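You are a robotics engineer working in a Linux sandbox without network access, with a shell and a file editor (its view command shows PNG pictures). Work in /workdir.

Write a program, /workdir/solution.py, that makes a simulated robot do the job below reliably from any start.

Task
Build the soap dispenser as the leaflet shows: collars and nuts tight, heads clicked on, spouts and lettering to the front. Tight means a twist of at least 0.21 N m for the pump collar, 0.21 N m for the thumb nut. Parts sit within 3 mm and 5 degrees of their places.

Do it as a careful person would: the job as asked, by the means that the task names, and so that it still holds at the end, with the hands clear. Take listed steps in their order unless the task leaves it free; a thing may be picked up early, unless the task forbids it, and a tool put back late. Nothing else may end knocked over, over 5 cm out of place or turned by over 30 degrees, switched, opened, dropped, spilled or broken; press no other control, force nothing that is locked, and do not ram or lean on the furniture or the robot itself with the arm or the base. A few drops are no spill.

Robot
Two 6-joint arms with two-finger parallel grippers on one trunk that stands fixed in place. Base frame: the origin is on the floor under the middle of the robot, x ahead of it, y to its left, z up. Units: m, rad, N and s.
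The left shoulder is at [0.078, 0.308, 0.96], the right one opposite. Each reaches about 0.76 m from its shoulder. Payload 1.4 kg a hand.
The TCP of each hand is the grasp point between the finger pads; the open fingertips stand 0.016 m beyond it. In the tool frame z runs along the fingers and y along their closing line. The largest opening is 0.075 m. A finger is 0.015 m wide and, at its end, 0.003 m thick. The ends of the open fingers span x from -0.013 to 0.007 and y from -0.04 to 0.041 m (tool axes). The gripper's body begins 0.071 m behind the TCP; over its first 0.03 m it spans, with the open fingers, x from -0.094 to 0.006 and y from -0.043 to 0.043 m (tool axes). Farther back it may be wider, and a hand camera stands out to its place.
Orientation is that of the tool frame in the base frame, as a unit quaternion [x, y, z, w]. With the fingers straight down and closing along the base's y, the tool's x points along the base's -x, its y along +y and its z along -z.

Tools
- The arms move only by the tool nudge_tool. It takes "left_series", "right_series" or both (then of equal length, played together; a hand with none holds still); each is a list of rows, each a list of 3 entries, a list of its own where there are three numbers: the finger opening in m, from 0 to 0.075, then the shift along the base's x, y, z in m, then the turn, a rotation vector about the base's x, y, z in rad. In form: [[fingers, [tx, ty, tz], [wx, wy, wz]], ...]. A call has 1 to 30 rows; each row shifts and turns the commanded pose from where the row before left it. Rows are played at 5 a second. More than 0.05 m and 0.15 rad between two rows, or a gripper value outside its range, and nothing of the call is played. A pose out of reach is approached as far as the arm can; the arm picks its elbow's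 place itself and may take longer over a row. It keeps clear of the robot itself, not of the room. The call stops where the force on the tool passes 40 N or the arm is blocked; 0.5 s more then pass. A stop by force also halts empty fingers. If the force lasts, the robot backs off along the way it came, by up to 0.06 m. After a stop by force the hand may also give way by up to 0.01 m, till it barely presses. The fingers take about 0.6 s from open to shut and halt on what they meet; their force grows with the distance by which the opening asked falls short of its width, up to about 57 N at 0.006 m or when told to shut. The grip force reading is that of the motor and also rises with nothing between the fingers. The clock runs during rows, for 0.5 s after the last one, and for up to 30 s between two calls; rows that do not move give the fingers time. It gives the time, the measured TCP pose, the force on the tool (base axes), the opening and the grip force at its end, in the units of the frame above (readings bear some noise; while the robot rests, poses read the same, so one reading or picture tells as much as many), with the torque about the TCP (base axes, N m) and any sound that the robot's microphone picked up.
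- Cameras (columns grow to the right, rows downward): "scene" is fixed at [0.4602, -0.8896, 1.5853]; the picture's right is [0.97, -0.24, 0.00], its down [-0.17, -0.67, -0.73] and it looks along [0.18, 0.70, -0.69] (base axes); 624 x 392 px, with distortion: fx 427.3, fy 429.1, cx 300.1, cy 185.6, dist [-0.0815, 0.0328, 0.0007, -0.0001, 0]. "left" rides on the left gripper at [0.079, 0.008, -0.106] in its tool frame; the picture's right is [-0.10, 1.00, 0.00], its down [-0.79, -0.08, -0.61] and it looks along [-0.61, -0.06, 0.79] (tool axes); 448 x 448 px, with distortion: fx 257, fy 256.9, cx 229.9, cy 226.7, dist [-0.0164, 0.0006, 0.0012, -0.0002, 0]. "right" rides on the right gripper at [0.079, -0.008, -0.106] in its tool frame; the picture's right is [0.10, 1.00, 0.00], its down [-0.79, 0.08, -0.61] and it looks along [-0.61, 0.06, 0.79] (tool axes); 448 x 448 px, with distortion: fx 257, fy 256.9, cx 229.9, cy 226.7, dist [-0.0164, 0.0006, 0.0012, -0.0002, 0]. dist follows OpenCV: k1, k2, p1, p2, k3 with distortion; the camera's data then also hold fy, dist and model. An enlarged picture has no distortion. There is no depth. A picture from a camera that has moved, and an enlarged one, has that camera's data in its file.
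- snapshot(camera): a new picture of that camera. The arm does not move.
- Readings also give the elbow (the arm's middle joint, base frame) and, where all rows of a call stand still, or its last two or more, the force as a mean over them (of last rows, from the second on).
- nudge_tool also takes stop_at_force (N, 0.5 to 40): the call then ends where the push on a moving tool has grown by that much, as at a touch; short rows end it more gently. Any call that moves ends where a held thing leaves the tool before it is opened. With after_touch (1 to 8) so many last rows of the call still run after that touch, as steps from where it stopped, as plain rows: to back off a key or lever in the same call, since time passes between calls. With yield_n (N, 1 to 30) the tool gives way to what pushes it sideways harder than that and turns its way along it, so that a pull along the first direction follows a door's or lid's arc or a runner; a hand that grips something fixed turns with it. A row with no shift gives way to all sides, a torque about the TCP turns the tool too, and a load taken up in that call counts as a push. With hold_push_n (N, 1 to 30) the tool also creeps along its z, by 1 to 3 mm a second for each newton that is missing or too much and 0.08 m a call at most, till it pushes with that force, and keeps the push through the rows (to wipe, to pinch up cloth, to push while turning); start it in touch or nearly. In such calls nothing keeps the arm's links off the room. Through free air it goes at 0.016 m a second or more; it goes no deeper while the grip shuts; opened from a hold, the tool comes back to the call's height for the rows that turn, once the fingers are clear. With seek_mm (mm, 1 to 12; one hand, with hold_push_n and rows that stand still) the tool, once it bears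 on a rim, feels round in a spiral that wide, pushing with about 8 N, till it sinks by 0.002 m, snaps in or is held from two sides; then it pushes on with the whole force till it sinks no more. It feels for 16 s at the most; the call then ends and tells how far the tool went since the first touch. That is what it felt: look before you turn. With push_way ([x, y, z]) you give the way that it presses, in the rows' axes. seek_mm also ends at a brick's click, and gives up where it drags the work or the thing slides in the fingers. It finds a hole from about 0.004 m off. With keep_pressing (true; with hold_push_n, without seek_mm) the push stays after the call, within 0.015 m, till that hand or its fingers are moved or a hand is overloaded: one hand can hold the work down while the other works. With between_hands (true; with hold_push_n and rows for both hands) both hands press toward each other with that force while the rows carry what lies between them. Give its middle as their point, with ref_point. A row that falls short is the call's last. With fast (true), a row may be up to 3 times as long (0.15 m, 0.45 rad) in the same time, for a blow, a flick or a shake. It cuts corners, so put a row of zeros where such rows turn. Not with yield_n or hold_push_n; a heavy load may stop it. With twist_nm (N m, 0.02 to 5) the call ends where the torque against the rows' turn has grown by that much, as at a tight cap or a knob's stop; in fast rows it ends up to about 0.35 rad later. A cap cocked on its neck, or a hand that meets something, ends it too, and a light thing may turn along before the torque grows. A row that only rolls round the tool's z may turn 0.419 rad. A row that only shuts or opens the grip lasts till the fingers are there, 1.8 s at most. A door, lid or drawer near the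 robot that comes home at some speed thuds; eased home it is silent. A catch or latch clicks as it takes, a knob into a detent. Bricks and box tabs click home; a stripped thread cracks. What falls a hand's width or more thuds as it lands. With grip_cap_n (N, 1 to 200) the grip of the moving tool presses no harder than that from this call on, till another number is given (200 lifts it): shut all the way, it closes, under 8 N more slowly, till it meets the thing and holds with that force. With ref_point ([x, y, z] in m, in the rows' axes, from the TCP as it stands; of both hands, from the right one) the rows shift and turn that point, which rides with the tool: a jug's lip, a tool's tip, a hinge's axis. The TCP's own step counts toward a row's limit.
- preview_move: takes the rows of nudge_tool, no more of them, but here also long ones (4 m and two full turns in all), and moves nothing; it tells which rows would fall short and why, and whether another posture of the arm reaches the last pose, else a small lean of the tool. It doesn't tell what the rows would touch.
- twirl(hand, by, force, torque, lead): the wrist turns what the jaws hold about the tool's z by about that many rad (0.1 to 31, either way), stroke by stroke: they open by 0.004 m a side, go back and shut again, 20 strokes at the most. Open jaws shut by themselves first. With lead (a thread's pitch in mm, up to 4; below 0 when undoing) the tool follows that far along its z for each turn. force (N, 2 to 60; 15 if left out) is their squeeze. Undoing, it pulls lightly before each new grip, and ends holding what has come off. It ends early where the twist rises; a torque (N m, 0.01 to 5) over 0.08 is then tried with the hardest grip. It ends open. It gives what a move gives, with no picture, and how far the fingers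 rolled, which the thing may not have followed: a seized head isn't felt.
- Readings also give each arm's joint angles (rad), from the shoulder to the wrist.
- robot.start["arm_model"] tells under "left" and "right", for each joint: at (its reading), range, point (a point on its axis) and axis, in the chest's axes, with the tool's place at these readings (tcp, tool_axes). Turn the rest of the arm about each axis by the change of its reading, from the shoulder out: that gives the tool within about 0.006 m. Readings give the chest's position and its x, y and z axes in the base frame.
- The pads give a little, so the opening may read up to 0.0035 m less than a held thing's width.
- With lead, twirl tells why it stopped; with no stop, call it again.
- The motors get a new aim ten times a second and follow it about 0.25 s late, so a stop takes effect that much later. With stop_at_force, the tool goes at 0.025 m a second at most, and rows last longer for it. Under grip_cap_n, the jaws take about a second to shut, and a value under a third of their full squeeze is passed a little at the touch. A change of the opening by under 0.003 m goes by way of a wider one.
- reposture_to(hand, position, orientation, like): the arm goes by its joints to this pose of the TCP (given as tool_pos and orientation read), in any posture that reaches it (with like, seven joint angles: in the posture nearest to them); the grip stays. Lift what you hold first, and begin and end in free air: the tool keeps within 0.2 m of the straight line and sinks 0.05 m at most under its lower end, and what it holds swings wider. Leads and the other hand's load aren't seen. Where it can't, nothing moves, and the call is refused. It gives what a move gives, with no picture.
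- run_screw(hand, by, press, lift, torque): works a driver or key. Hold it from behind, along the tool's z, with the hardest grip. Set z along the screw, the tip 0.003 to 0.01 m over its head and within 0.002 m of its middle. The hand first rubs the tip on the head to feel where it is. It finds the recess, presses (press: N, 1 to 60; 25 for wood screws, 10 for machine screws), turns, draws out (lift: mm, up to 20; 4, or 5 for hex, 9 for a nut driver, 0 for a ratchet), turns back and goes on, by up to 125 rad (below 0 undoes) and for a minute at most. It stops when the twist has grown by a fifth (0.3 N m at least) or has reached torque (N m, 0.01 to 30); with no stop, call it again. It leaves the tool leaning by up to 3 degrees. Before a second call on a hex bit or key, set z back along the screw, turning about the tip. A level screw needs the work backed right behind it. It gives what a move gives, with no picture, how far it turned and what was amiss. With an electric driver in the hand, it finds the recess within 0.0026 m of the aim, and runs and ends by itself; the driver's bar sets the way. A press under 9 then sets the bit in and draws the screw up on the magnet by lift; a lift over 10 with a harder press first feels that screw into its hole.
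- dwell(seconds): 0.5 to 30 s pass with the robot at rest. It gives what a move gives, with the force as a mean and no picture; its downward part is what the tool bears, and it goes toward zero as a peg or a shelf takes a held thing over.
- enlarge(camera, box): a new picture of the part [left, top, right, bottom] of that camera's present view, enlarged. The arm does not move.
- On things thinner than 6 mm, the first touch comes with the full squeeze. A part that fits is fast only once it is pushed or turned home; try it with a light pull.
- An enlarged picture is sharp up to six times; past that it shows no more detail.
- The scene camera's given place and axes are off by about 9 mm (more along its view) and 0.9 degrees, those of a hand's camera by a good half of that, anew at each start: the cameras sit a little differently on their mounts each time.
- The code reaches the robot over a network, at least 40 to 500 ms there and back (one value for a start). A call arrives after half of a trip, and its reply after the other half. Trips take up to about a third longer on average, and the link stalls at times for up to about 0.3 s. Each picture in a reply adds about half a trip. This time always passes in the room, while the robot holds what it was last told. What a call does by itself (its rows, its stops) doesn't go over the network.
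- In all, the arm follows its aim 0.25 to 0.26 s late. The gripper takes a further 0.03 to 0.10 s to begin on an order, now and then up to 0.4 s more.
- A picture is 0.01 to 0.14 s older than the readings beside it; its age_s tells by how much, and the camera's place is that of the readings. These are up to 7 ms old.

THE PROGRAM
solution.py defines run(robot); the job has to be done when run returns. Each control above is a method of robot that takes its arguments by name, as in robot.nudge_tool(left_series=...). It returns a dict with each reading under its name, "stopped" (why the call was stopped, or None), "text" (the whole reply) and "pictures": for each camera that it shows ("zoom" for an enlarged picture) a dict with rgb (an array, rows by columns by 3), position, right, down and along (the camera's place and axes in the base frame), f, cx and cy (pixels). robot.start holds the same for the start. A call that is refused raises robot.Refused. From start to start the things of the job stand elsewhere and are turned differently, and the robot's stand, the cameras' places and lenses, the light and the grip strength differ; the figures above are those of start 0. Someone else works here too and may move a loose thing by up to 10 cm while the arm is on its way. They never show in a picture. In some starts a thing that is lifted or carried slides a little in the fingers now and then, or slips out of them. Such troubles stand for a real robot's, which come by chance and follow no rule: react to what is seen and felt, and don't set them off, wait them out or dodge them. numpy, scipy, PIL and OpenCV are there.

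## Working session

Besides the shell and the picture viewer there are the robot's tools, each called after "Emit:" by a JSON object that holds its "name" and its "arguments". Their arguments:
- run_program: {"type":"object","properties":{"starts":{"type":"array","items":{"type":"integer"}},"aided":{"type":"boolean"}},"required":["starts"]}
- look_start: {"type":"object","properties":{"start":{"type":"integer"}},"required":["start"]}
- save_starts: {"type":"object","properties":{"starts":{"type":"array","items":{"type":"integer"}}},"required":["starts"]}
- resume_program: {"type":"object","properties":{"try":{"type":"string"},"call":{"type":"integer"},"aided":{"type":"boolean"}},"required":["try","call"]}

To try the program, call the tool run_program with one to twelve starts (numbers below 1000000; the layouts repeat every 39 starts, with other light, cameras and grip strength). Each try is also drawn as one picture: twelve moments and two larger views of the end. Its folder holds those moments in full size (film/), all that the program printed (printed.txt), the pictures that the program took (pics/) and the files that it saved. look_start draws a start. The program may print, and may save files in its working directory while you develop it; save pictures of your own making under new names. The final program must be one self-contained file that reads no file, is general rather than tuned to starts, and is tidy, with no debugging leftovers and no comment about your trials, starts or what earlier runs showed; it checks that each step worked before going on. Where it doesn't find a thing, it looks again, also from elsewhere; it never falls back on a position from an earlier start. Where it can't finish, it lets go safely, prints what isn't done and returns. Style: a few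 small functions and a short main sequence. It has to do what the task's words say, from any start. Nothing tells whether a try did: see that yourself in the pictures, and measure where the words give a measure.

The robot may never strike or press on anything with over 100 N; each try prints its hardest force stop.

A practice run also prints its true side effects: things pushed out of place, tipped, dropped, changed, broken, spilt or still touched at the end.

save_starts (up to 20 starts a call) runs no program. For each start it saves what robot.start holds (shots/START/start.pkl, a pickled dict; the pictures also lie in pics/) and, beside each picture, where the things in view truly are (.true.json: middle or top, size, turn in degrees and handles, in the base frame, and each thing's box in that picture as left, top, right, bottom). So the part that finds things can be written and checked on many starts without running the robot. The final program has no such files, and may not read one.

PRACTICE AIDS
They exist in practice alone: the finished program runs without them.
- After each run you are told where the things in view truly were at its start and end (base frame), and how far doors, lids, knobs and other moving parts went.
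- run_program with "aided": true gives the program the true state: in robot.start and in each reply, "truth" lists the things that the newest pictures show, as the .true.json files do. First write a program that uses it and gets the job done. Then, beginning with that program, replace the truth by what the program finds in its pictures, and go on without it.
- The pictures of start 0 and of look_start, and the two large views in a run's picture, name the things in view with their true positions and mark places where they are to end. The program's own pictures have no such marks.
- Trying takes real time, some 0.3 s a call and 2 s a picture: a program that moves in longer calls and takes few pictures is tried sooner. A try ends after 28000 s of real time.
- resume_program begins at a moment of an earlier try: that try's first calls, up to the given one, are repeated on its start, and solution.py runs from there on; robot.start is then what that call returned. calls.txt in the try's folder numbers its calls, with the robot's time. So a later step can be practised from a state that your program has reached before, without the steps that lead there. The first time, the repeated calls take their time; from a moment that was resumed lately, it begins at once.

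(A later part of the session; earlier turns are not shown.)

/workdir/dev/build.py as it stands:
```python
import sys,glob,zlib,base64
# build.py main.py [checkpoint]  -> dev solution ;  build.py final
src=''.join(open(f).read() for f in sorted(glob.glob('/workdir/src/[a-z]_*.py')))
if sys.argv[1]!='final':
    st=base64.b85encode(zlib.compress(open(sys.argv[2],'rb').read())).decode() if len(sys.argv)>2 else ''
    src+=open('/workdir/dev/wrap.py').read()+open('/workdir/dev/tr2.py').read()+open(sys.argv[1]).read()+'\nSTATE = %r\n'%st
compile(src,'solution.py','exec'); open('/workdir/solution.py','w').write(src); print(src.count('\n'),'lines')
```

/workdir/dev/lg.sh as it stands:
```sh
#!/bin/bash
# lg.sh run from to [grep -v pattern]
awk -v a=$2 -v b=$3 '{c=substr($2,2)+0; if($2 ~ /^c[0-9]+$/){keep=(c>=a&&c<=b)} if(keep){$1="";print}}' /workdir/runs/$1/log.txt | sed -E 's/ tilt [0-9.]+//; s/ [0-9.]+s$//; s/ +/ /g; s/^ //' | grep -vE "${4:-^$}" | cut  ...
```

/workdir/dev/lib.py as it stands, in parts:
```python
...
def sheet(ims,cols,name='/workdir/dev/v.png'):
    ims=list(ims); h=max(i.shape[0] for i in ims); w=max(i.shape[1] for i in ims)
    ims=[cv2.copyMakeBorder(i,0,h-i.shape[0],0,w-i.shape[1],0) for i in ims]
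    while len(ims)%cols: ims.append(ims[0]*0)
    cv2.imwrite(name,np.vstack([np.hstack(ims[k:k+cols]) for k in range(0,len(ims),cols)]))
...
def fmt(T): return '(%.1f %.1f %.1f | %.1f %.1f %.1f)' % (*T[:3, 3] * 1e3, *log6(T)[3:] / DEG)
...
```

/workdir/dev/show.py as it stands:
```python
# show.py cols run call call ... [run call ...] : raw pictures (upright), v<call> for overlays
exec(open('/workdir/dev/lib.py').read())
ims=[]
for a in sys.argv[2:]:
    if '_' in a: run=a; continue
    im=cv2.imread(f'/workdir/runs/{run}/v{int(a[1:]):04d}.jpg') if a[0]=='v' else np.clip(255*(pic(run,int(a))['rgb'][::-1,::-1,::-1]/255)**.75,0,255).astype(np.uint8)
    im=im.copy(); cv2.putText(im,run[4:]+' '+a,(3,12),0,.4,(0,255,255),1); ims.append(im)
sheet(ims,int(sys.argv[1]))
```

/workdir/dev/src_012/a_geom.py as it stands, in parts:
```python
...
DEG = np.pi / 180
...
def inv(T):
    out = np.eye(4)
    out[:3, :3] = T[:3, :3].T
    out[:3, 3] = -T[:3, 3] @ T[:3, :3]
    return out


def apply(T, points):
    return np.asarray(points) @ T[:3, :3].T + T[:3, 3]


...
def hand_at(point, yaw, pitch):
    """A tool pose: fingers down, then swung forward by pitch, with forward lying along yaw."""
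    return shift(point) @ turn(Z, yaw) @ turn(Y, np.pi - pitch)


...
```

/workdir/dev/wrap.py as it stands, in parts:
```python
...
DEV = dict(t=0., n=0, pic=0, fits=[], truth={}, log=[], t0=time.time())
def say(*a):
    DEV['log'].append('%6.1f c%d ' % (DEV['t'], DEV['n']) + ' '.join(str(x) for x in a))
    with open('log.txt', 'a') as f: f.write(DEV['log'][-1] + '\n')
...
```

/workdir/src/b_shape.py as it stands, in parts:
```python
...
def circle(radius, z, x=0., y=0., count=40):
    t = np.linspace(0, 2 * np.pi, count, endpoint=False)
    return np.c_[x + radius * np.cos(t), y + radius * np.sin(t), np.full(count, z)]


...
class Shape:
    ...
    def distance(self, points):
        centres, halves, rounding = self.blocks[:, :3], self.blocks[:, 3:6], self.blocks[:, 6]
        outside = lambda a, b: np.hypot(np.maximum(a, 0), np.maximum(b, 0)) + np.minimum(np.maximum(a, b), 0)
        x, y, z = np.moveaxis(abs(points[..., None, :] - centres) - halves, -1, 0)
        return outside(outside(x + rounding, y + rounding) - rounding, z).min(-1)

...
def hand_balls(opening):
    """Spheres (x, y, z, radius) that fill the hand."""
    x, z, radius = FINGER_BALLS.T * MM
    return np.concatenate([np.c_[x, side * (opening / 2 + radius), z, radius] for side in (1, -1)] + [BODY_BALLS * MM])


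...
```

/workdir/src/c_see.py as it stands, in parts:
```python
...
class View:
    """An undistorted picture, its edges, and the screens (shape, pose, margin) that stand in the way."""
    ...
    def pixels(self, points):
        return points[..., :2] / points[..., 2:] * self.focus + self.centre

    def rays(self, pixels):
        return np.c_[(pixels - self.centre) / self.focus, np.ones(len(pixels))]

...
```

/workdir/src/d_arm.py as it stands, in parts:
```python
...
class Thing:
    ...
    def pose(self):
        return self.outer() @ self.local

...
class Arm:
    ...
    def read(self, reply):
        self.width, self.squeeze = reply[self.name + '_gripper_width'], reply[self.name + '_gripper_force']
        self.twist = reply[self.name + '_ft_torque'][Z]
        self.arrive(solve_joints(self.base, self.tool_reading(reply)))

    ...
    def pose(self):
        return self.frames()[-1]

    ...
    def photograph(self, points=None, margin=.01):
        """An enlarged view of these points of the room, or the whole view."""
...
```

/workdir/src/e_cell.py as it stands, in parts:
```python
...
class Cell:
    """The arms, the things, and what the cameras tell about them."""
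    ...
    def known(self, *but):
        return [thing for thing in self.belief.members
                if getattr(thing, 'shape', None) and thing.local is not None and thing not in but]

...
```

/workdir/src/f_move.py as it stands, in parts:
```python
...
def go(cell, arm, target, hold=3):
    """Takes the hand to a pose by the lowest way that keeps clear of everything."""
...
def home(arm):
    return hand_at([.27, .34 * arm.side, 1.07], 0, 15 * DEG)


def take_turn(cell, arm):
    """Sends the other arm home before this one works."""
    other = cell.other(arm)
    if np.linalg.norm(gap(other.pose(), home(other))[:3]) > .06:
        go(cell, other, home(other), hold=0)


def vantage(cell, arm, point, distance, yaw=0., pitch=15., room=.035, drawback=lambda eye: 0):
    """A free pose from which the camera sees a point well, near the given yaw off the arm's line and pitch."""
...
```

```bash
cd /workdir; bash dev/lg.sh 020_start10 169 200 "^$" 190; python3 dev/show.py 4 020_start10 v171 v173 v182 v184 v186 v187 v190 v191
```

```text
c169 fit r green refill OK sc 0.38 tint 1.00 n 133 sur 1.7 moved (-1.03 1.33 0.01 | 0.10 0.05 0.25) truth [-2.6 3.1 -0. ]
c169 fit r insert 1 OK sc 0.36 tint 1.00 n 114 sur 0.3 moved (0.08 -0.05 0.24 | -0.06 0.22 0.01) truth [-2.1 4.1 0.2]
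c169 SEAT insert 1 True (0.1 -0.0 0.2 | -0.1 0.2 0.0) sd [0.5 0.5 0.6] true [430. -14. 836.] yaw -56
c169 CHECKPOINT insert 1
c169 plan collar 1 right w31 z11 yaw -15 pitch 30 slack 1.26 -> yaw 44 pitch 30 slack 1.00 final
c169 pick right collar 1
c171 fit r collar 1 OK sc 0.47 tint 1.00 n 345 sur 3.8 moved (-0.46 1.70 -0.32 | -0.11 0.19 -3.29) truth [-0.8 5.2 0.5]
c173 fit r collar 1 OK sc 0.45 tint 1.00 n 328 sur 4.9 moved (1.55 -0.76 0.03 | -0.12 0.08 -0.36) truth [-1.4 5.5 0.5]
c179 trim 6 (6.94 -3.72 -10.58 | -0.79 -0.80 -1.33) -> (-2.70 -2.04 -8.48 | -0.79 1.49 -1.50)
c180 grip 0.0 -> 28.5 54N
c182 fit r collar 1 OK sc 0.22 tint 1.00 n 315 sur 9.8 moved (-0.49 -0.33 -3.19 | -2.01 -4.14 -0.08) truth [-7.8 5.8 5.2]
c182 CHECKPOINT held collar 1
c182 enter right
c184 fit r collar 1 OK sc 0.22 tint 1.00 n 313 sur 0.4 moved (0.02 -0.08 -0.01 | -0.05 -0.18 -0.03) truth [-7.1 0.2 9. ]
c184 post_observer right
c186 fit l bracket OK sc 0.46 tint 1.00 n 823 sur 1.3 moved (-0.09 -1.41 0.56 | -0.05 -0.13 0.14) truth [-1.6 3. 0.5]
c186 fit l green refill OK sc 0.35 tint 1.00 n 66 sur 2.8 moved (0.10 -0.19 -0.53 | -0.04 -0.04 0.09) truth [-2.9 2.7 -0.2]
c186 fit l insert 1 OK sc 0.31 tint 1.00 n 66 sur 1.7 moved (-0.03 -0.13 0.02 | 0.19 -0.22 -0.01) truth [-2.7 3.4 0. ]
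c186 fit l collar 1 BAD sc 0.00 tint 1.00 n 12 sur 0.0 moved (0.00 0.00 0.00 | 0.00 0.00 0.00) truth [-7. -0.9 7.9]
c187 fit r bracket OK sc 0.55 tint 1.00 n 705 sur 9.3 moved (-0.91 2.13 1.60 | 0.38 -0.12 -0.06) truth [-2.2 2.7 0.6]
c187 fit r green refill OK sc 0.38 tint 1.00 n 77 sur 1.5 moved (-0.03 0.41 -0.28 | -0.03 0.03 -0.01) truth [-3.3 2.9 -0.1]
c187 fit r insert 1 OK sc 0.35 tint 1.00 n 86 sur 0.4 moved (0.02 -0.07 -0.13 | 0.05 0.03 0.02) truth [-3.2 3.5 0.1]
c187 fit r collar 1 OK sc 0.23 tint 1.00 n 80 sur 0.3 moved (0.07 0.10 -0.12 | 0.04 -0.05 -0.01) truth [-6.4 -1.5 6.7]
c187 SEAT collar 1 True (1.7 2.0 55.9 | 0.1 -0.0 0.0) sd [0.5 0.9 0.7] true [436. -7. 924.] yaw -28
c188 trim 1 (-2.23 -1.44 -8.86 | -0.06 0.05 -0.04) -> (1.43 1.33 -3.70 | 0.79 -1.07 -0.08)
c190 fit l green refill OK sc 0.40 tint 1.00 n 149 sur 7.2 moved (1.29 0.94 -0.15 | -0.05 0.03 -0.04) truth [-2.5 3.1 -0.3]
c190 fit l insert 1 OK sc 0.31 tint 1.00 n 123 sur 20.6 moved (0.21 0.72 -0.39 | -0.26 0.24 -0.11) truth [ 0.4 3.3 -2.3]
c190 fit l collar 1 BAD sc 0.00 tint 1.00 n 31 sur 0.0 moved (0.00 0.00 0.00 | 0.00 0.00 0.00) truth [-6.3 -2.5 7. ]
c191 fit r green refill OK sc 0.44 tint 1.00 n 155 sur 2.4 moved (0.45 -0.48 -0.18 | -0.13 -0.04 0.09) truth [-2.1 3.3 -0.1]
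c191 fit r insert 1 OK sc 0.38 tint 1.00 n 115 sur 7.2 moved (-0.12 0.13 0.64 | -0.09 -0.01 0.13) truth [ 1.5 4.6 -2.1]
c191 fit r collar 1 BAD sc 0.18 tint 0.88 n 215 sur 0.1 moved (0.00 0.00 0.00 | 0.00 0.00 0.00) truth [-6. -2.3 6.8]
c191 SEAT collar 1 False (-0.3 -0.9 30.0 | 0.6 -0.1 -0.1) sd [0.5 0.9 0.7] true [434. -8. 898.] yaw -28
c197 trim 6 (2.12 2.06 -11.01 | 0.61 -1.26 0.09) -> (-0.02 -1.07 -5.40 | 0.09 -0.32 -0.07)
c198 fit r green refill OK sc 0.30 tint 1.00 n 146 sur 13.8 moved (1.39 3.35 1.26 | 0.31 -0.16 0.15) truth [-2.3 2.4 -1.2]
c198 fit r insert 1 OK sc 0.30 tint 1.00 n 64 sur 7.3 moved (0.05 0.10 0.43 | -0.12 -0.01 0.08) truth [-2.5 1.9 -1.9]
c198 fit r collar 1 BAD sc 0.15 tint 1.00 n 210 sur 1.1 moved (0.00 0.00 0.00 | 0.00 0.00 0.00) truth [-6.6 -2.5 6. ]
c198 SEAT collar 1 False (0.2 -0.3 23.2 | 0.7 -0.2 -0.1) sd [0.5 0.9 0.7] true [436. -6. 892.] yaw -28
```

View /workdir/dev/v.png

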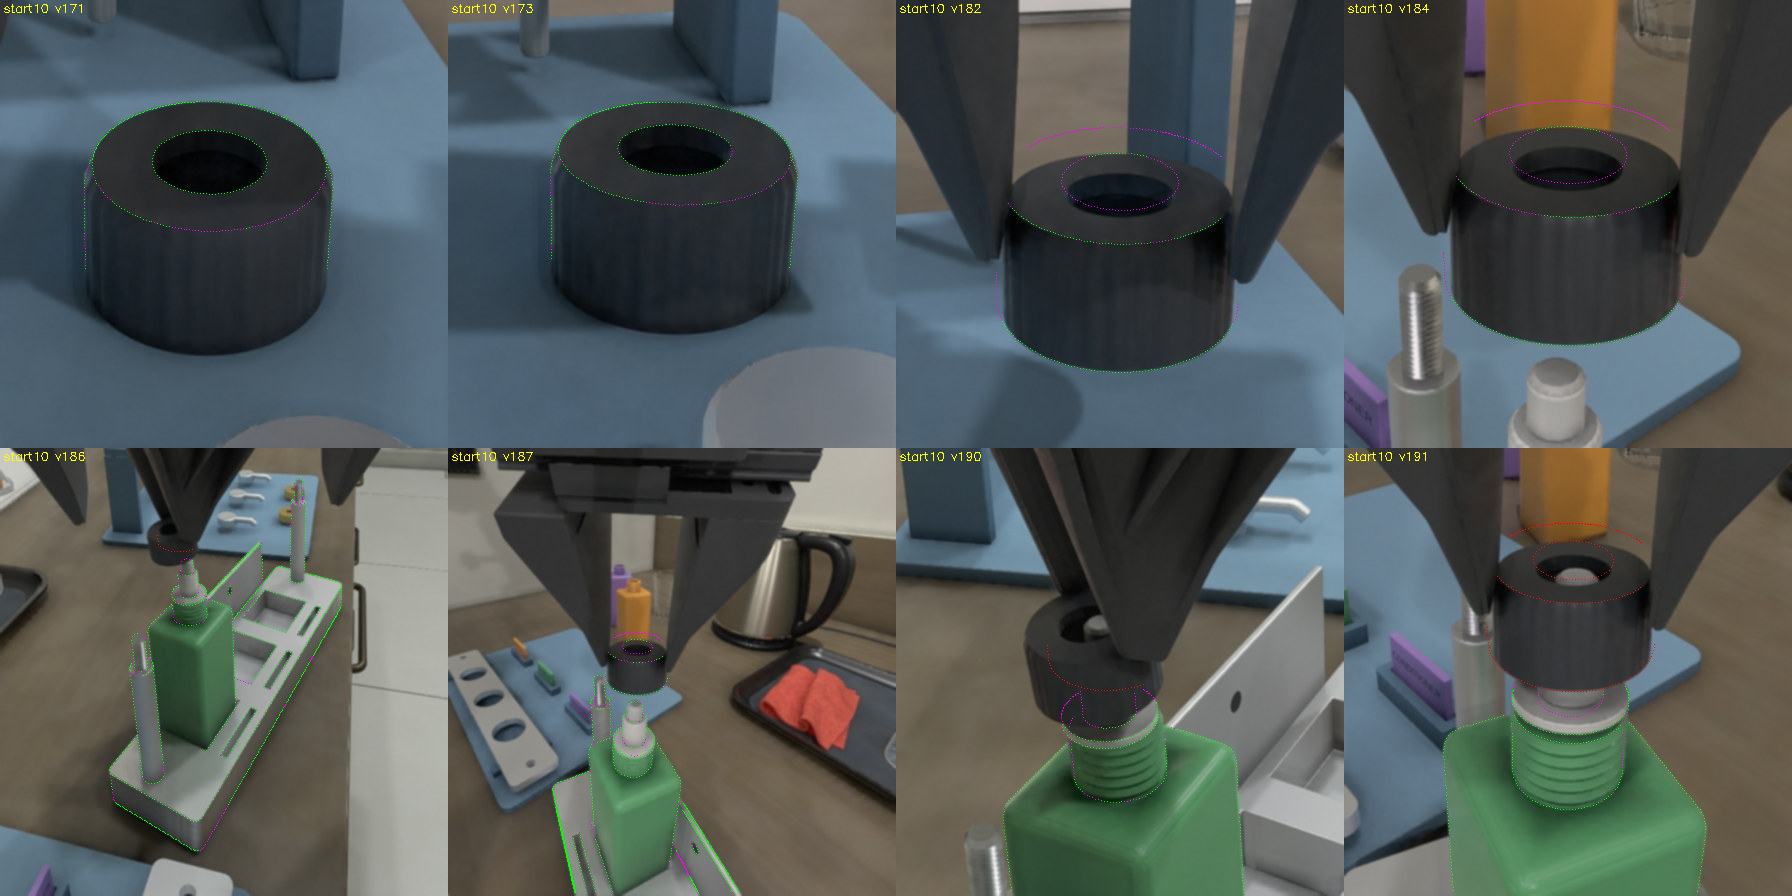

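```bash
cd /workdir; sed -n 168,183p runs/020_start10/calls.txt | cut -c1-200; ls runs/020_start10/film | head -20; cat runs/020_start10/printed.txt | tail -20
```

```text
168 303.8 s nudge_tool
169 303.8 s enlarge
170 309.2 s nudge_tool
171 309.3 s enlarge
172 311.5 s nudge_tool
173 311.6 s enlarge
174 313.2 s nudge_tool
175 314.4 s nudge_tool
176 315.6 s nudge_tool
177 316.7 s nudge_tool
178 317.9 s nudge_tool
179 319.1 s nudge_tool
180 320.2 s nudge_tool
181 321.8 s nudge_tool
182 321.9 s enlarge
183 328.1 s nudge_tool
00_0s.png
01_42s.png
02_97s.png
03_157s.png
04_219s.png
05_304s.png
06_377s.png
07_518s.png
08_709s.png
09_873s.png
10_1020s.png
11_1161s.png
at.lead or thing in cell.heads else .005)
  File "solution.py", line 1901, in g
    try: return f(*a, **k)
                ~^^^^^^^^^
  File "solution.py", line 1562, in enter
    raise Trouble(f'the {thing.name} does not go into its seat')
<run_path>.Trouble: the collar 1 does not go into its seat

t 1160 calls 946 real 1751
```

```bash
cd /workdir; cat > dev/ld.py <<'E'
import os; os.environ['SRC']='a-z'
exec(open('/workdir/dev/lib.py').read())
class Rb:
    start=pickle.load(open('/workdir/shots/0/start.pkl','rb'))
def load(run,call):
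    state=pickle.load(open(f'/workdir/runs/{run}/cp_{call:04d}.pkl','rb')); cell=Cell(Rb); cell.belief.cov=state['cov']; ms=cell.belief.members
    for m,d in zip(ms,state['members']):
        for k,v in d.items(): setattr(m,k,ms[v[1]] if isinstance(v,tuple) and v[0]=='member' else v)
    return cell
def moves(run): return {m['n']:m for m in pickle.load(open(f'/workdir/runs/{run}/moves.pkl','rb'))}
E
cat > dev/t4.py <<'E'
exec(open('/workdir/dev/ld.py').read())
run='020_start10'; cell=load(run,169); M=moves(run); arm=cell.right
print(fmt(cell.mats[1].pose()))
for t in cell.collars+cell.heads+cell.nuts+cell.inserts: print(t.name,fmt(inv(cell.mats[1].pose())@t.pose()))
for n in range(170,182):
    if n in M:
        m=M[n]; arm.q=m['q']; arm.way=m['way']; T=arm.pose(); b=hand_balls(m['width'])
        out=[]
        for t in cell.known():
            d=t.shape.distance(apply(inv(t.pose())@T,b[:,:3]))-b[:,3]
            if d.min()<.02: out.append('%s %.1f %s'%(t.name,d.min()*1e3,(b[d.argmin()]*1e3).round()))
        print(n,fmt(inv(cell.mats[1].pose())@T),m['force'],m['torque'],(m['lag']*1e3).round(),out)
E
python3 dev/t4.py
```

```text
(594.0 -380.4 757.6 | -0.5 0.3 0.6)
collar 1 (-66.6 -70.3 -0.6 | 0.5 -0.3 -0.9)
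collar 2 (-67.0 0.1 0.0 | 0.5 -0.3 -0.9)
collar 3 (-67.6 70.2 0.6 | 0.5 -0.3 -1.5)
head 1 (-125.0 -0.1 -0.3 | 0.5 -0.3 -0.7)
head 2 (-125.3 70.1 0.3 | 0.5 -0.3 3.5)
head 3 (-124.6 -70.4 -0.9 | 0.5 -0.3 -2.0)
nut 1 (-198.5 35.4 -0.4 | 0.4 -0.3 8.4)
nut 2 (-199.3 -34.7 -0.9 | 0.5 -0.2 0.5)
insert 1 (-163.1 372.1 11.3 | 0.3 0.5 -16.7)
insert 2 (-0.1 -0.5 3.5 | -0.2 0.3 0.0)
insert 3 (-0.2 -62.5 3.5 | -0.0 0.5 0.0)
170 (-84.6 -70.8 52.8 | 21.5 148.9 -5.5) [0.0, -0.6, 2.1] [0.04, 0.09, 0.06] [ -1.  21.  11. -17.  -7. -17.] []
172 (-78.0 -64.6 27.5 | 24.1 149.4 -5.5) [-14.7, 2.7, 8.2] [0.08, -1.2, 0.43] [  9.  49. -21. -61. -25. -29.] ['right mat 8.3 [-70.  37. -63.   9.]', 'insert 3 19.6 [-87.  24. -78.  10.]', 'collar 1 10.9 [ -3. -30.  13.   2.]', 'collar 2 18.2 [ 5. 30.  6.  2.]']
174 (-71.2 -67.0 27.0 | 23.7 147.7 -5.5) [-3.9, -0.4, 4.2] [0.06, -0.76, 0.25] [  1.  18.  -7. -13.  -9.  -3.] ['right mat 4.2 [-70.  37. -63.   9.]', 'insert 3 16.0 [-87.  24. -78.  10.]', 'collar 1 11.0 [  5. -30.  14.   2.]']
175 (-71.1 -66.9 26.6 | 24.1 147.7 -5.3) [-6.9, 1.9, 4.4] [0.0, -1.09, 0.3] [  1.  16.  -4. -17. -12. -14.] ['right mat 4.0 [-70.  37. -63.   9.]', 'insert 3 15.7 [-87.  24. -78.  10.]', 'collar 1 10.6 [  5. -30.  14.   2.]']
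176 (-70.5 -67.1 26.4 | 23.8 147.6 -5.2) [-7.4, 1.0, 5.3] [0.07, -1.19, 0.29] [  1.  15.  -4. -13.  -9.  -4.] ['right mat 3.7 [-70.  37. -63.   9.]', 'insert 3 15.4 [-87.  24. -78.  10.]', 'collar 1 10.6 [  5. -30.  14.   2.]']
177 (-69.5 -66.8 26.3 | 23.9 147.4 -4.9) [-7.4, 0.8, 4.7] [0.02, -0.87, 0.25] [  1.  15.  -5.  -7. -15. -14.] ['right mat 3.1 [-70.  37. -63.   9.]', 'insert 3 15.0 [-87.  24. -78.  10.]', 'collar 1 10.1 [  5. -30.  14.   2.]']
178 (-68.9 -66.7 25.9 | 23.7 147.2 -4.9) [-5.9, 1.4, 4.8] [0.06, -1.03, 0.26] [ -0.  14.  -8.  -1. -11.  -2.] ['right mat 2.9 [-70.  37. -63.   9.]', 'insert 3 14.8 [-87.  24. -78.  10.]', 'collar 1 9.8 [  5. -30.  14.   2.]']
179 (-68.6 -66.5 25.7 | 23.9 147.1 -4.8) [-6.4, 0.8, 5.3] [0.09, -1.22, 0.31] [  0.  12.  -3.  -5. -17. -13.] ['right mat 2.6 [-70.  37. -63.   9.]', 'insert 3 14.5 [-87.  24. -78.  10.]', 'collar 1 9.4 [  5. -30.  14.   2.]']
180 (-68.6 -67.0 25.8 | 24.0 147.1 -4.9) [-0.1, 0.0, 2.2] [0.05, 0.03, 0.05] [  1.  12.  -3.  -5. -14. -11.] ['right mat 6.9 [-70.  23. -63.   9.]', 'insert 3 14.4 [-87.  24. -78.  10.]', 'collar 1 -4.1 [  5. -16.  14.   2.]']
181 (-66.7 -68.2 50.7 | 23.9 146.9 -4.9) [-0.3, -0.4, -3.9] [-0.07, -0.06, 0.01] [  1. -34. -12.  13.   1.  -3.] ['right mat 12.9 [-56.  23. -52.   9.]', 'collar 1 17.6 [  5. -16.  14.   2.]']
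```

```bash
cd /workdir; cat > dev/m6.py <<'E'
def dev_main(cell,state):
    arm,other=cell.right,cell.left; out=[]
    take_turn(cell,arm)
    for yaw,pitch,op in (0,30,.057),(0,30,.02),(-50,30,.057),(80,40,.057),(90,75,.075):
        arm.opening=op; go(cell,other,home(other)); go(cell,arm,hand_at([.40,-.1,.93],yaw*DEG,pitch*DEG))
        p=apply(arm.pose(),[-.04,0,-.07])
        for d,y,pt in (.3,-50,50),:
            pose=vantage(cell,other,p,d,y,pt,.03)
            if pose is None: say('none'); continue
            go(cell,other,pose); v=other.photograph(p[None],.13); out.append((DEV['n'],inv(other.camera.pose())@arm.pose(),arm.width))
    pickle.dump(out,open('hand.pkl','wb'))
E
python3 dev/build.py dev/m6.py runs/020_start10/cp_0085.pkl
```

```text
1967 lines
```

Emit:
{"name": "resume_program", "arguments": {"try": "020_start10", "call": 85}}

```text
start 10: the program ran to its end; ended at 244 s after 20 calls; force stops 0; side effects: none; picture: runs/021_start10/film.png
truly, at the start (base frame, m): dispenser bracket middle [0.404, -0.077, 0.818], turned -106.0 degrees; shampoo plate middle [0.478, 0.225, 0.773], turned -90.0 degrees; shampoo refill middle [0.54, 0.186, 0.82], turned 48.0 degrees; pump insert middle [0.595, -0.323, 0.831], turned -90.0 degrees; conditioner plate middle [0.478, 0.135, 0.773], turned -90.0 degrees; conditioner refill middle [0.7, 0.342, 0.812], turned -32.0 degrees; pump insert middle [0.595, -0.385, 0.831], turned -90.0 degrees; body wash plate middle [0.478, 0.315, 0.773], turned -90.0 degrees; body wash refill middle [0.652, 0.243, 0.812], turned 165.0 degrees; pump insert middle [0.595, -0.447, 0.831], turned -90.0 degrees; lock bar middle [0.403, 0.225, 0.77], turned -90.0 degrees; pump collar middle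 [0.528, -0.315, 0.766], turned -90.0 degrees; pump head middle [0.457, -0.315, 0.768], turned -90.0 degrees; pump collar middle [0.528, -0.385, 0.766], turned -90.0 degrees; pump head middle [0.457, -0.385, 0.768], turned -90.0 degrees; pump collar middle [0.528, -0.455, 0.766], turned -90.0 degrees
truly, at the end (base frame, m): dispenser bracket middle [0.404, -0.077, 0.818], turned -106.0 degrees; shampoo plate middle [0.478, 0.225, 0.773], turned -90.0 degrees; shampoo refill middle [0.54, 0.186, 0.82], turned 48.0 degrees; pump insert middle [0.595, -0.323, 0.831], turned -90.0 degrees; conditioner plate middle [0.478, 0.135, 0.773], turned -90.0 degrees; conditioner refill middle [0.7, 0.342, 0.812], turned -32.0 degrees; pump insert middle [0.595, -0.385, 0.831], turned -90.0 degrees; body wash plate middle [0.478, 0.315, 0.773], turned -90.0 degrees; body wash refill middle [0.652, 0.243, 0.812], turned 165.0 degrees; pump insert middle [0.595, -0.447, 0.831], turned -90.0 degrees; lock bar middle [0.403, 0.225, 0.77], turned -90.0 degrees; pump collar middle [0.528, -0.315, 0.766], turned -90.0 degrees; pump head middle [0.457, -0.315, 0.768], turned -90.0 degrees; pump collar middle [0.528, -0.385, 0.766], turned -90.0 degrees; pump head middle [0.457, -0.385, 0.768], turned -90.0 degrees; pump collar middle [0.528, -0.455, 0.766], turned -90.0 degrees
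t 244 calls 105 real 186
```

```bash
cd /workdir; cat > dev/t5.py <<'E'
exec(open('/workdir/dev/ld.py').read())
run='021_start10'; ims=[]
for n,T,w in pickle.load(open(f'/workdir/runs/{run}/hand.pkl','rb')):
    p=pic(run,n); v=View(p); S=1.4
    im=cv2.resize(np.clip(255*(p['rgb'][...,::-1]/255)**.55,0,255).astype(np.uint8),None,fx=S,fy=S,interpolation=cv2.INTER_CUBIC)
    b=hand_balls(w); c=apply(T,b[:,:3]); layer=np.zeros(im.shape[:2],np.uint8)
    for q,r in zip(c,b[:,3]): cv2.circle(layer,tuple((v.pixels(q)*S).round().astype(int)),int(round(r/q[2]*v.focus*S)),1,-1)
    cv2.drawContours(im,cv2.findContours(layer,cv2.RETR_LIST,cv2.CHAIN_APPROX_NONE)[0],-1,(0,255,0),1)
    ims.append(im[::-1,::-1].copy()); print(n,fmt(inv(T)),w)
sheet(ims,3)
E
python3 dev/t5.py
```

```text
89 (-109.5 278.1 -137.0 | 32.6 -121.1 109.7) 0.057
93 (-107.6 278.3 -136.9 | 32.6 -121.0 109.4) 0.0202
97 (175.6 180.4 -331.0 | -29.4 -74.5 97.4) 0.057
101 (-312.1 19.4 39.5 | -95.5 104.0 -42.4) 0.057
105 (-200.5 -40.5 173.3 | -114.0 118.5 -0.3) 0.0748
```

View /workdir/dev/v.png

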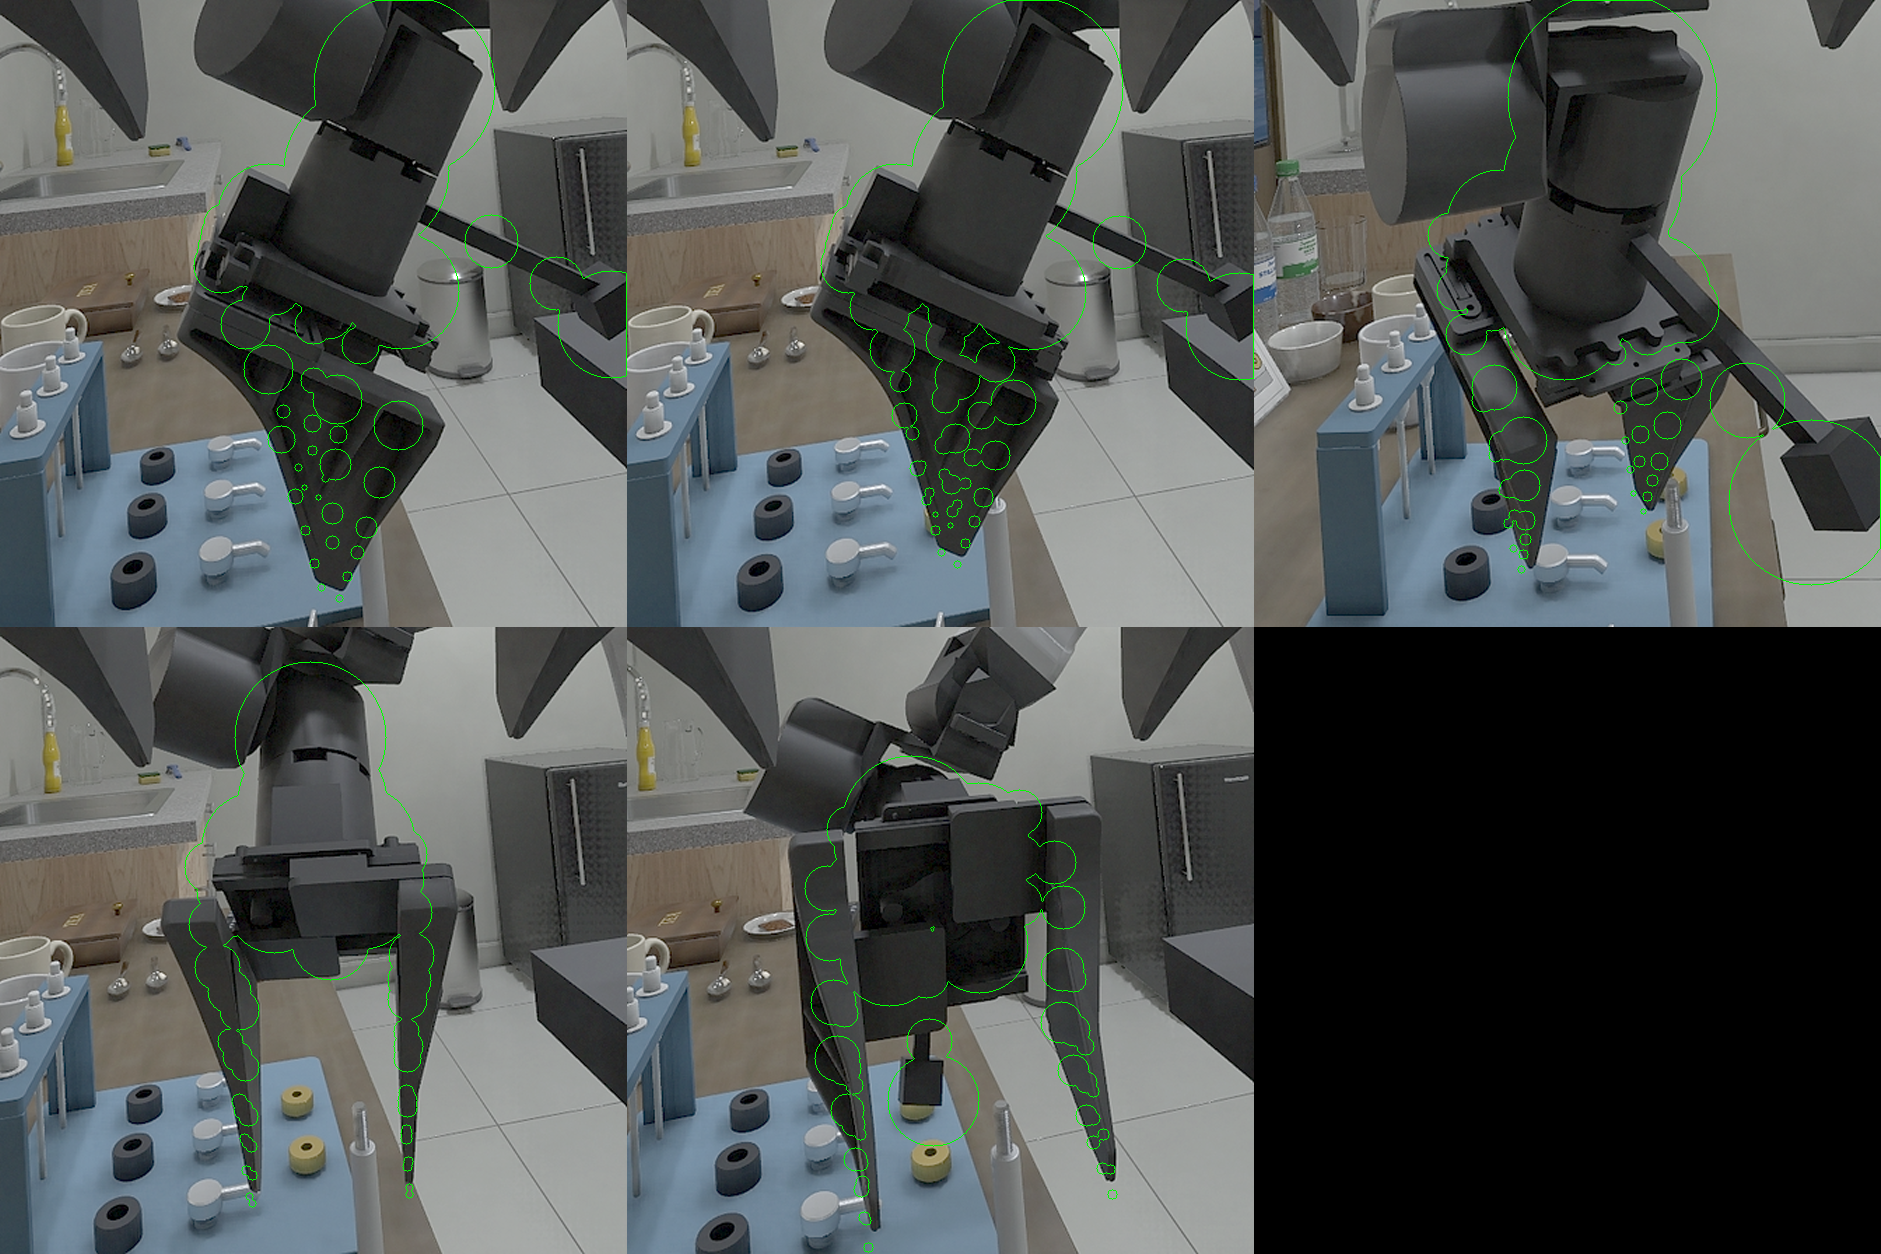

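```bash
cd /workdir; cat > dev/t6.py <<'E'
exec(open('/workdir/dev/ld.py').read())
from scipy.optimize import least_squares
run='021_start10'; H=pickle.load(open(f'/workdir/runs/{run}/hand.pkl','rb')); S=1.4; W=627
# sheet pixels of features: name -> (picture, u, v, side)
obs={'tipback':[(0,341,590,1),(1,963-W,556,1),(3,255,1190-W,1),(3,408,1183-W,-1),(4,876-W,1229-W,1),(4,1112-W,1180-W,-1),(2,1534-2*W,568,1)],
 'frontlow':[(0,179,334,1),(1,812-W,312,1),(3,162,922-W,1),(3,454,893-W,-1)],
 'backlow':[(0,445,421,1),(1,1057-W,396,1)]}
for k,(n,T,w) in enumerate(H):
    v=View(pic(run,n)); print(n)
    for name,l in obs.items():
        for i,u,vv,side in l:
            if i==k:
                px=(np.array([W-1-u,W-1-vv])+.5)/S-.5; r=inv(T)[:3,:3]@v.rays(px[None])[0]; e=inv(T)[:3,3]
                if k<3:
                    y=np.sign(e[1])*(w/2+(.002 if name=='tipback' else .019)); p=e+r*(y-e[1])/r[1]
                else:
                    x=.006 if name=='tipback' else -.088; p=e+r*(x-e[0])/r[0]
                print('  ',name,(p*1e3).round(1),w*500)
E
python3 dev/t6.py
```

```text
89
   tipback [ 4.4 30.5 11.3] 28.5
   frontlow [-90.9  47.5 -54.5] 28.5
   backlow [  7.9  47.5 -63. ] 28.5
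93
   tipback [ 5.8 12.1 10.9] 10.1
   frontlow [-90.7  29.1 -55.8] 10.1
   backlow [  7.9  29.1 -63.8] 10.1
97
   tipback [12.9 30.5  2.1] 28.5
101
   tipback [  6.  -29.2  10.7] 28.5
   tipback [ 6.  30.2 11.1] 28.5
   frontlow [-88.  -51.3 -57.3] 28.5
   frontlow [-88.   53.4 -61. ] 28.5
105
   tipback [  6.  -36.    9.1] 37.400000000000006
   tipback [ 6.  41.5  9.5] 37.400000000000006
```

```bash
cd /workdir; grep -n -E "CHECKPOINT" runs/020_start2/log.txt | cut -c1-140; a=$(grep "CHECKPOINT collar" runs/020_start2/log.txt | awk '{print substr($2,2)}'); bash dev/lg.sh 020_start2 $a 999 "fit . (bracket|.*refill|collar)" 175
```

```text
71: 175.1 c72 CHECKPOINT survey
86: 216.9 c96 CHECKPOINT room
94: 234.1 c108 CHECKPOINT held purple refill
140: 290.1 c151 CHECKPOINT purple refill
148: 307.3 c161 CHECKPOINT held insert 2
187: 354.7 c197 CHECKPOINT insert 2
195: 373.8 c210 CHECKPOINT held collar 2
310: 537.6 c305 CHECKPOINT collar 2
318: 548.0 c312 CHECKPOINT held head 2
431: 624.4 c378 CHECKPOINT head 2
432: 624.4 c378 CHECKPOINT end
c305 CHECKPOINT collar 2
c305 plan head 2 right w24 z15 yaw 14 pitch 22 slack 0.67 -> yaw 10 pitch 21 slack 0.69 final
c305 pick right head 2
c307 fit r head 2 OK sc 0.51 tint 0.82 n 394 sur 5.0 moved (5.23 1.49 0.97 | -0.17 -0.11 0.42) truth [-4.4 -0.9 0.3]
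c309 fit r head 2 OK sc 0.51 tint 0.68 n 411 sur 1.9 moved (0.45 -0.26 0.24 | -0.16 0.06 0.01) truth [-4.1 -0.9 0.3]
c309 trim 0 (0.60 -0.53 -1.49 | -0.01 0.14 -0.24)
c310 grip 0.0 -> 22.7 51N
c312 fit r head 2 OK sc 0.33 tint 0.80 n 331 sur 0.4 moved (-0.34 -0.08 -0.44 | -0.27 0.62 -0.37) truth [-5.5 -2.2 0.7]
c312 CHECKPOINT held head 2
c312 enter right
c314 fit r head 2 OK sc 0.40 tint 1.00 n 330 sur 0.4 moved (0.24 0.07 0.03 | -0.07 -0.12 0.03) truth [-4.2 -0. 0.2]
c314 post_observer right
c316 fit l insert 2 OK sc 0.27 tint 1.00 n 25 sur 0.4 moved (-0.04 0.00 0.01 | 0.00 -0.06 -0.02) truth [-4.6 -0.3 -0.1]
c316 fit l head 2 OK sc 0.31 tint 1.00 n 26 sur 1.5 moved (0.71 0.83 -1.01 | 0.09 -0.02 0.04) truth [-3.5 -0.6 -0.6]
c317 fit r insert 2 OK sc 0.41 tint 1.00 n 22 sur 0.1 moved (0.01 -0.02 -0.08 | 0.02 -0.01 0.00) truth [-4.8 -0.7 -0.1]
c317 fit r head 2 OK sc 0.37 tint 1.00 n 80 sur 0.3 moved (-0.09 -0.04 -0.03 | -0.03 0.12 0.01) truth [-2.9 -0.2 -0.4]
c317 SEAT head 2 True (0.8 4.1 25.3 | 0.2 -0.2 -0.6) sd [0.5 0.3 0.4] true [410. -75. 933.] yaw -95
c319 fit l insert 2 OK sc 0.34 tint 1.00 n 69 sur 0.1 moved (-0.06 0.13 -0.06 | 0.01 0.01 -0.00) truth [-4.8 -0.6 -0.2]
c319 fit l head 2 OK sc 0.38 tint 1.00 n 67 sur 0.7 moved (-0.09 0.15 0.01 | 0.06 0.01 0.08) truth [-3.4 0.7 -0.4]
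c320 fit r insert 2 OK sc 0.44 tint 1.00 n 61 sur 0.8 moved (-0.36 0.57 0.04 | 0.04 0.04 0.03) truth [-4.9 -0.6 -0.2]
c320 fit r head 2 OK sc 0.44 tint 1.00 n 223 sur 0.8 moved (-0.00 -0.02 0.04 | -0.03 -0.08 0.01) truth [-3.1 0.2 -0.5]
c320 SEAT head 2 True (0.2 -0.6 15.2 | 0.2 0.0 0.3) sd [0.3 0.2 0.2] true [409. -80. 923.] yaw -94
c325 trim 5 (0.53 1.03 -2.96 | 0.37 -0.83 -0.34) -> (-0.40 -0.43 -0.44 | 0.14 -0.09 -0.33)
c326 fit r insert 2 OK sc 0.43 tint 1.00 n 59 sur 4.0 moved (-1.30 1.13 -0.24 | 0.04 0.09 0.06) truth [-5.3 0.2 -0.2]
c326 fit r head 2 OK sc 0.45 tint 1.00 n 222 sur 0.6 moved (-0.01 -0.01 0.03 | -0.03 -0.04 0.00) truth [-3.9 1.2 -0.9]
c326 SEAT head 2 True (1.9 -0.3 12.9 | 0.1 -0.5 0.3) sd [0.4 0.2 0.3] true [411. -80. 921.] yaw -95
c329 trim 3 (-1.40 0.73 -0.70 | 0.26 -0.02 -0.35) -> (-0.34 -0.56 -0.47 | -0.34 -0.39 -0.50)
c330 fit r insert 2 OK sc 0.44 tint 1.00 n 58 sur 2.1 moved (-0.04 -1.16 -0.14 | -0.05 0.01 -0.01) truth [-5.2 -0.4 -0.2]
c330 fit r head 2 OK sc 0.42 tint 1.00 n 222 sur 0.7 moved (-0.01 -0.01 0.02 | -0.01 -0.04 0.01) truth [-3.2 0.2 -0.1]
c330 SEAT head 2 True (0.2 1.5 12.6 | 0.7 -0.1 0.5) sd [0.4 0.2 0.4] true [409. -78. 920.] yaw -94
c332 trim 2 (0.11 -1.15 -0.39 | -0.33 -0.36 -0.51) -> (-0.51 -0.29 -0.70 | 0.02 -0.24 -0.45)
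c333 fit l insert 2 OK sc 0.31 tint 1.00 n 60 sur 0.5 moved (0.65 0.16 0.03 | -0.00 -0.01 0.01) truth [-4.6 -0.3 -0.2]
c333 fit l head 2 OK sc 0.35 tint 1.00 n 66 sur 0.8 moved (-0.04 0.02 0.12 | 0.02 0.05 0.07) truth [-3.5 0.5 0.3]
c334 fit r insert 2 OK sc 0.42 tint 1.00 n 58 sur 1.0 moved (-0.25 0.60 0.07 | 0.04 0.02 0.05) truth [-4.7 -0. -0.2]
c334 fit r head 2 OK sc 0.45 tint 1.00 n 221 sur 0.5 moved (-0.00 -0.01 0.01 | -0.02 -0.02 -0.00) truth [-3.1 0.2 0.1]
c334 SEAT head 2 True (1.0 -0.0 12.9 | 0.2 -0.4 0.5) sd [0.2 0.2 0.2] true [410. -79. 920.] yaw -94
c334 trim 0 (-0.57 0.40 -0.69 | 0.15 -0.12 -0.45)
c345 sink 7.7 4 True 11 moved (-0.68 0.86 -7.83 | -0.38 0.79 0.07) F [-4.1, -3.3, 4.3] T [-0.01, 0.05, 0.05]
c346 press 2 (0.01 0.10 0.31 | 0.01 -0.11 -0.00) F [-1.6, -1.7, 3.8] T [-0.02, 0.01, 0.0]
c347 press 2 (0.10 -0.20 -0.00 | 0.00 0.00 -0.00) F [-0.7, -1.2, 5.0] T [-0.04, 0.03, 0.04]
c348 fit l insert 2 OK sc 0.47 tint 1.00 n 28 sur 4.7 moved (0.11 -0.63 2.13 | -0.03 -0.03 -0.02) truth [-4.7 -0.3 1.6]
c348 fit l head 2 OK sc 0.35 tint 1.00 n 64 sur 1.4 moved (-0.22 0.11 -0.34 | -0.08 0.43 0.07) truth [-3.9 1. -0.5]
c348 SEAT head 2 True (0.1 0.6 2.5 | -0.3 0.6 0.6) sd [0.3 0.6 0.6] true [410. -79. 913.] yaw -94
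c348 true [423. -80. 836.] yaw -51
c349 press 4 (0.28 -0.68 -0.11 | 0.12 0.13 -0.09) F [-0.2, 0.5, 5.9] T [-0.05, 0.03, 0.0]
c350 press 4 (0.10 -0.20 -0.20 | 0.00 0.00 -0.00) F [0.2, -0.6, 6.0] T [-0.06, 0.02, -0.01]
c351 fit l insert 2 OK sc 0.46 tint 1.00 n 30 sur 0.2 moved (0.16 0.02 0.18 | -0.00 -0.01 0.00) truth [-4.6 0.1 2.5]
c351 fit l head 2 OK sc 0.36 tint 1.00 n 67 sur 0.9 moved (-0.47 0.02 -0.29 | 0.01 0.11 0.03) truth [-3.9 0.1 -1. ]
c351 SEAT head 2 True (-0.1 -0.2 1.7 | -0.2 0.9 0.5) sd [0.3 0.8 0.6] true [410. -79. 913.] yaw -94
c351 true [423. -80. 836.] yaw -51
c352 press 6 (-0.21 -0.10 -1.00 | -0.01 0.11 0.00) F [1.5, 1.2, 7.9] T [-0.05, 0.02, -0.04]
c353 press 6 (-0.60 0.70 -0.50 | -0.02 -0.00 0.11) F [-0.5, -0.6, 8.9] T [-0.03, 0.02, -0.06]
c354 fit l insert 2 OK sc 0.37 tint 1.00 n 26 sur 0.1 moved (0.08 0.05 0.02 | -0.00 0.00 0.00) truth [-4.5 0.1 2.6]
c354 fit l head 2 OK sc 0.39 tint 1.00 n 64 sur 1.5 moved (0.83 0.27 0.56 | 0.03 0.01 0.04) truth [-4. 0.9 -0. ]
c354 SEAT head 2 True (-0.1 0.4 0.6 | -0.2 1.0 0.7) sd [0.3 0.9 1.2] true [410. -79. 911.] yaw -94
c354 true [423. -80. 836.] yaw -51
c355 press 9 (-0.11 0.10 -1.21 | -0.01 0.11 0.00) F [0.3, 0.8, 11.2] T [-0.07, 0.01, -0.03]
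c356 > heard: snap
c356 press 9 (-0.02 -0.51 -3.40 | -0.13 0.12 -0.03) F [0.1, 0.8, 9.6] T [-0.08, -0.01, -0.04]
c357 fit l insert 2 OK sc 0.59 tint 1.00 n 15 sur 0.1 moved (-0.19 0.01 -0.00 | -0.00 0.01 -0.00) truth [-4.7 0.3 2.6]
c357 fit l head 2 OK sc 0.44 tint 1.00 n 51 sur 0.4 moved (-0.13 -0.05 0.19 | 0.04 -0.16 -0.00) truth [-3.3 0.4 -0.5]
c357 SEAT head 2 True (-0.3 -0.0 -3.8 | -0.3 1.1 0.7) sd [0.4 1. 1.7] true [409. -79. 907.] yaw -94
c357 true [423. -80. 836.] yaw -51
c358 press 12 (-0.70 1.10 -0.70 | -0.04 -0.01 0.22) F [0.3, 0.4, 14.2] T [0.01, -0.05, -0.04]
c359 press 12 (0.00 0.30 -0.00 | -0.00 -0.00 0.00) F [1.1, 0.0, 15.7] T [-0.03, -0.02, 0.01]
c360 fit l insert 2 OK sc 0.46 tint 1.00 n 18 sur 0.3 moved (0.43 0.09 0.04 | 0.00 -0.01 0.00) truth [-4.4 0.2 2.6]
c360 fit l head 2 OK sc 0.35 tint 1.00 n 54 sur 3.4 moved (1.07 0.19 1.10 | -0.05 0.17 0.04) truth [-4. 1.9 -0.1]
c360 SEAT head 2 True (-0.2 1.3 -3.5 | -0.4 1.3 1.0) sd [0.3 1.1 1.9] true [410. -79. 907.] yaw -94
c360 true [423. -80. 836.] yaw -51
c361 press 16 (-0.53 0.00 -1.01 | -0.05 0.22 0.12) F [-3.5, -2.7, 18.3] T [0.02, -0.08, 0.02]
c362 press 16 (0.11 0.10 0.01 | 0.01 -0.11 -0.00) F [0.1, -1.2, 18.4] T [-0.02, -0.06, 0.01]
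c363 fit l insert 2 OK sc 0.47 tint 1.00 n 16 sur 0.5 moved (0.52 0.09 0.04 | -0.00 -0.01 0.00) truth [-4.3 0.5 2.6]
c363 fit l head 2 OK sc 0.33 tint 1.00 n 51 sur 2.0 moved (0.67 0.08 0.92 | -0.02 0.05 0.03) truth [-3.8 2.1 -0.3]
c363 SEAT head 2 True (-0.3 1.3 -3.7 | -0.4 1.5 1.1) sd [0.3 1.1 2.2] true [410. -79. 907.] yaw -94
c363 true [423. -80. 836.] yaw -51
c364 press 20 (-1.35 -0.42 -1.21 | -0.16 0.43 -0.01) F [-2.4, -3.1, 20.9] T [0.05, -0.13, 0.02]
c365 press 20 (-0.40 -0.20 -0.49 | 0.00 -0.00 0.00) F [-1.1, -0.8, 22.0] T [0.04, -0.12, -0.01]
c366 fit l insert 2 OK sc 0.48 tint 1.00 n 16 sur 0.1 moved (0.17 0.05 0.02 | -0.00 -0.00 0.00) truth [-4.3 0.7 2.6]
c366 fit l head 2 OK sc 0.33 tint 1.00 n 40 sur 6.1 moved (1.52 0.24 1.02 | -0.08 0.25 0.02) truth [-4.2 1.7 -1. ]
c366 SEAT head 2 True (-0.6 0.6 -4.5 | -0.7 2.1 1.1) sd [0.4 1.2 2.5] true [410. -79. 907.] yaw -94
c366 true [423. -80. 836.] yaw -51
c367 press 25 (-1.70 -1.47 -5.62 | -0.56 0.87 -0.09) F [-0.8, -0.4, 25.8] T [0.06, -0.2, -0.03]
c368 press 25 (0.10 0.30 -0.30 | -0.00 -0.00 0.00) F [-1.1, -2.1, 28.1] T [0.05, -0.22, 0.01]
c369 fit l insert 2 BAD none moved (0.00 0.00 0.00 | 0.00 0.00 0.00) truth [-4.5 0.8 2.6]
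c369 fit l head 2 BAD sc 0.08 tint 0.91 n 42 sur 1.3 moved (0.00 0.00 0.00 | 0.00 0.00 0.00) truth [-5.8 0.5 -6.7]
c369 SEAT head 2 False (-2.3 -0.8 -10.5 | -1.3 3.0 1.0) sd [1. 1.3 2.8] true [410. -79. 907.] yaw -94
c369 true [423. -80. 836.] yaw -51
c370 press 30 (-0.81 -0.12 -0.79 | -0.14 0.10 0.10) F [-1.0, -0.6, 31.4] T [0.05, -0.22, 0.03]
c371 press 30 (0.00 0.20 -0.10 | -0.00 -0.00 0.00) F [-0.2, -0.6, 32.7] T [0.06, -0.21, 0.02]
c372 fit l insert 2 BAD none moved (0.00 0.00 0.00 | 0.00 0.00 0.00) truth [-4.4 0.8 2.5]
c372 fit l head 2 BAD sc 0.09 tint 0.89 n 40 sur 0.2 moved (0.00 0.00 0.00 | 0.00 0.00 0.00) truth [-6.6 0.5 -7.6]
c372 SEAT head 2 False (-3.3 -0.8 -11.4 | -1.4 3.0 1.1) sd [1.3 1.4 3. ] true [410. -79. 907.] yaw -94
c372 true [423. -80. 836.] yaw -51
c372 let_go right
c374 grip 36.7 -> 36.5 0N
c377 fit l insert 2 BAD none moved (0.00 0.00 0.00 | 0.00 0.00 0.00) truth [-4.2 0.7 2.5]
c377 fit l head 2 BAD none moved (0.00 0.00 0.00 | 0.00 0.00 0.00) truth [-3.7 1.2 3. ]
c378 fit r insert 2 BAD none moved (0.00 0.00 0.00 | 0.00 0.00 0.00) truth [-4.2 0.7 2.5]
c378 fit r head 2 OK sc 0.48 tint 1.00 n 292 sur 1.3 moved (-0.06 -0.05 -3.06 | -0.03 -0.20 0.62) truth [-3.5 0. -0. ]
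c378 SEAT head 2 True (-0.0 -0.0 -1.1 | -0.0 -0.2 0.5) sd [0.3 0.2 1.6] true [410. -79. 907.] yaw -94
c378 CHECKPOINT head 2
c378 CHECKPOINT end
```

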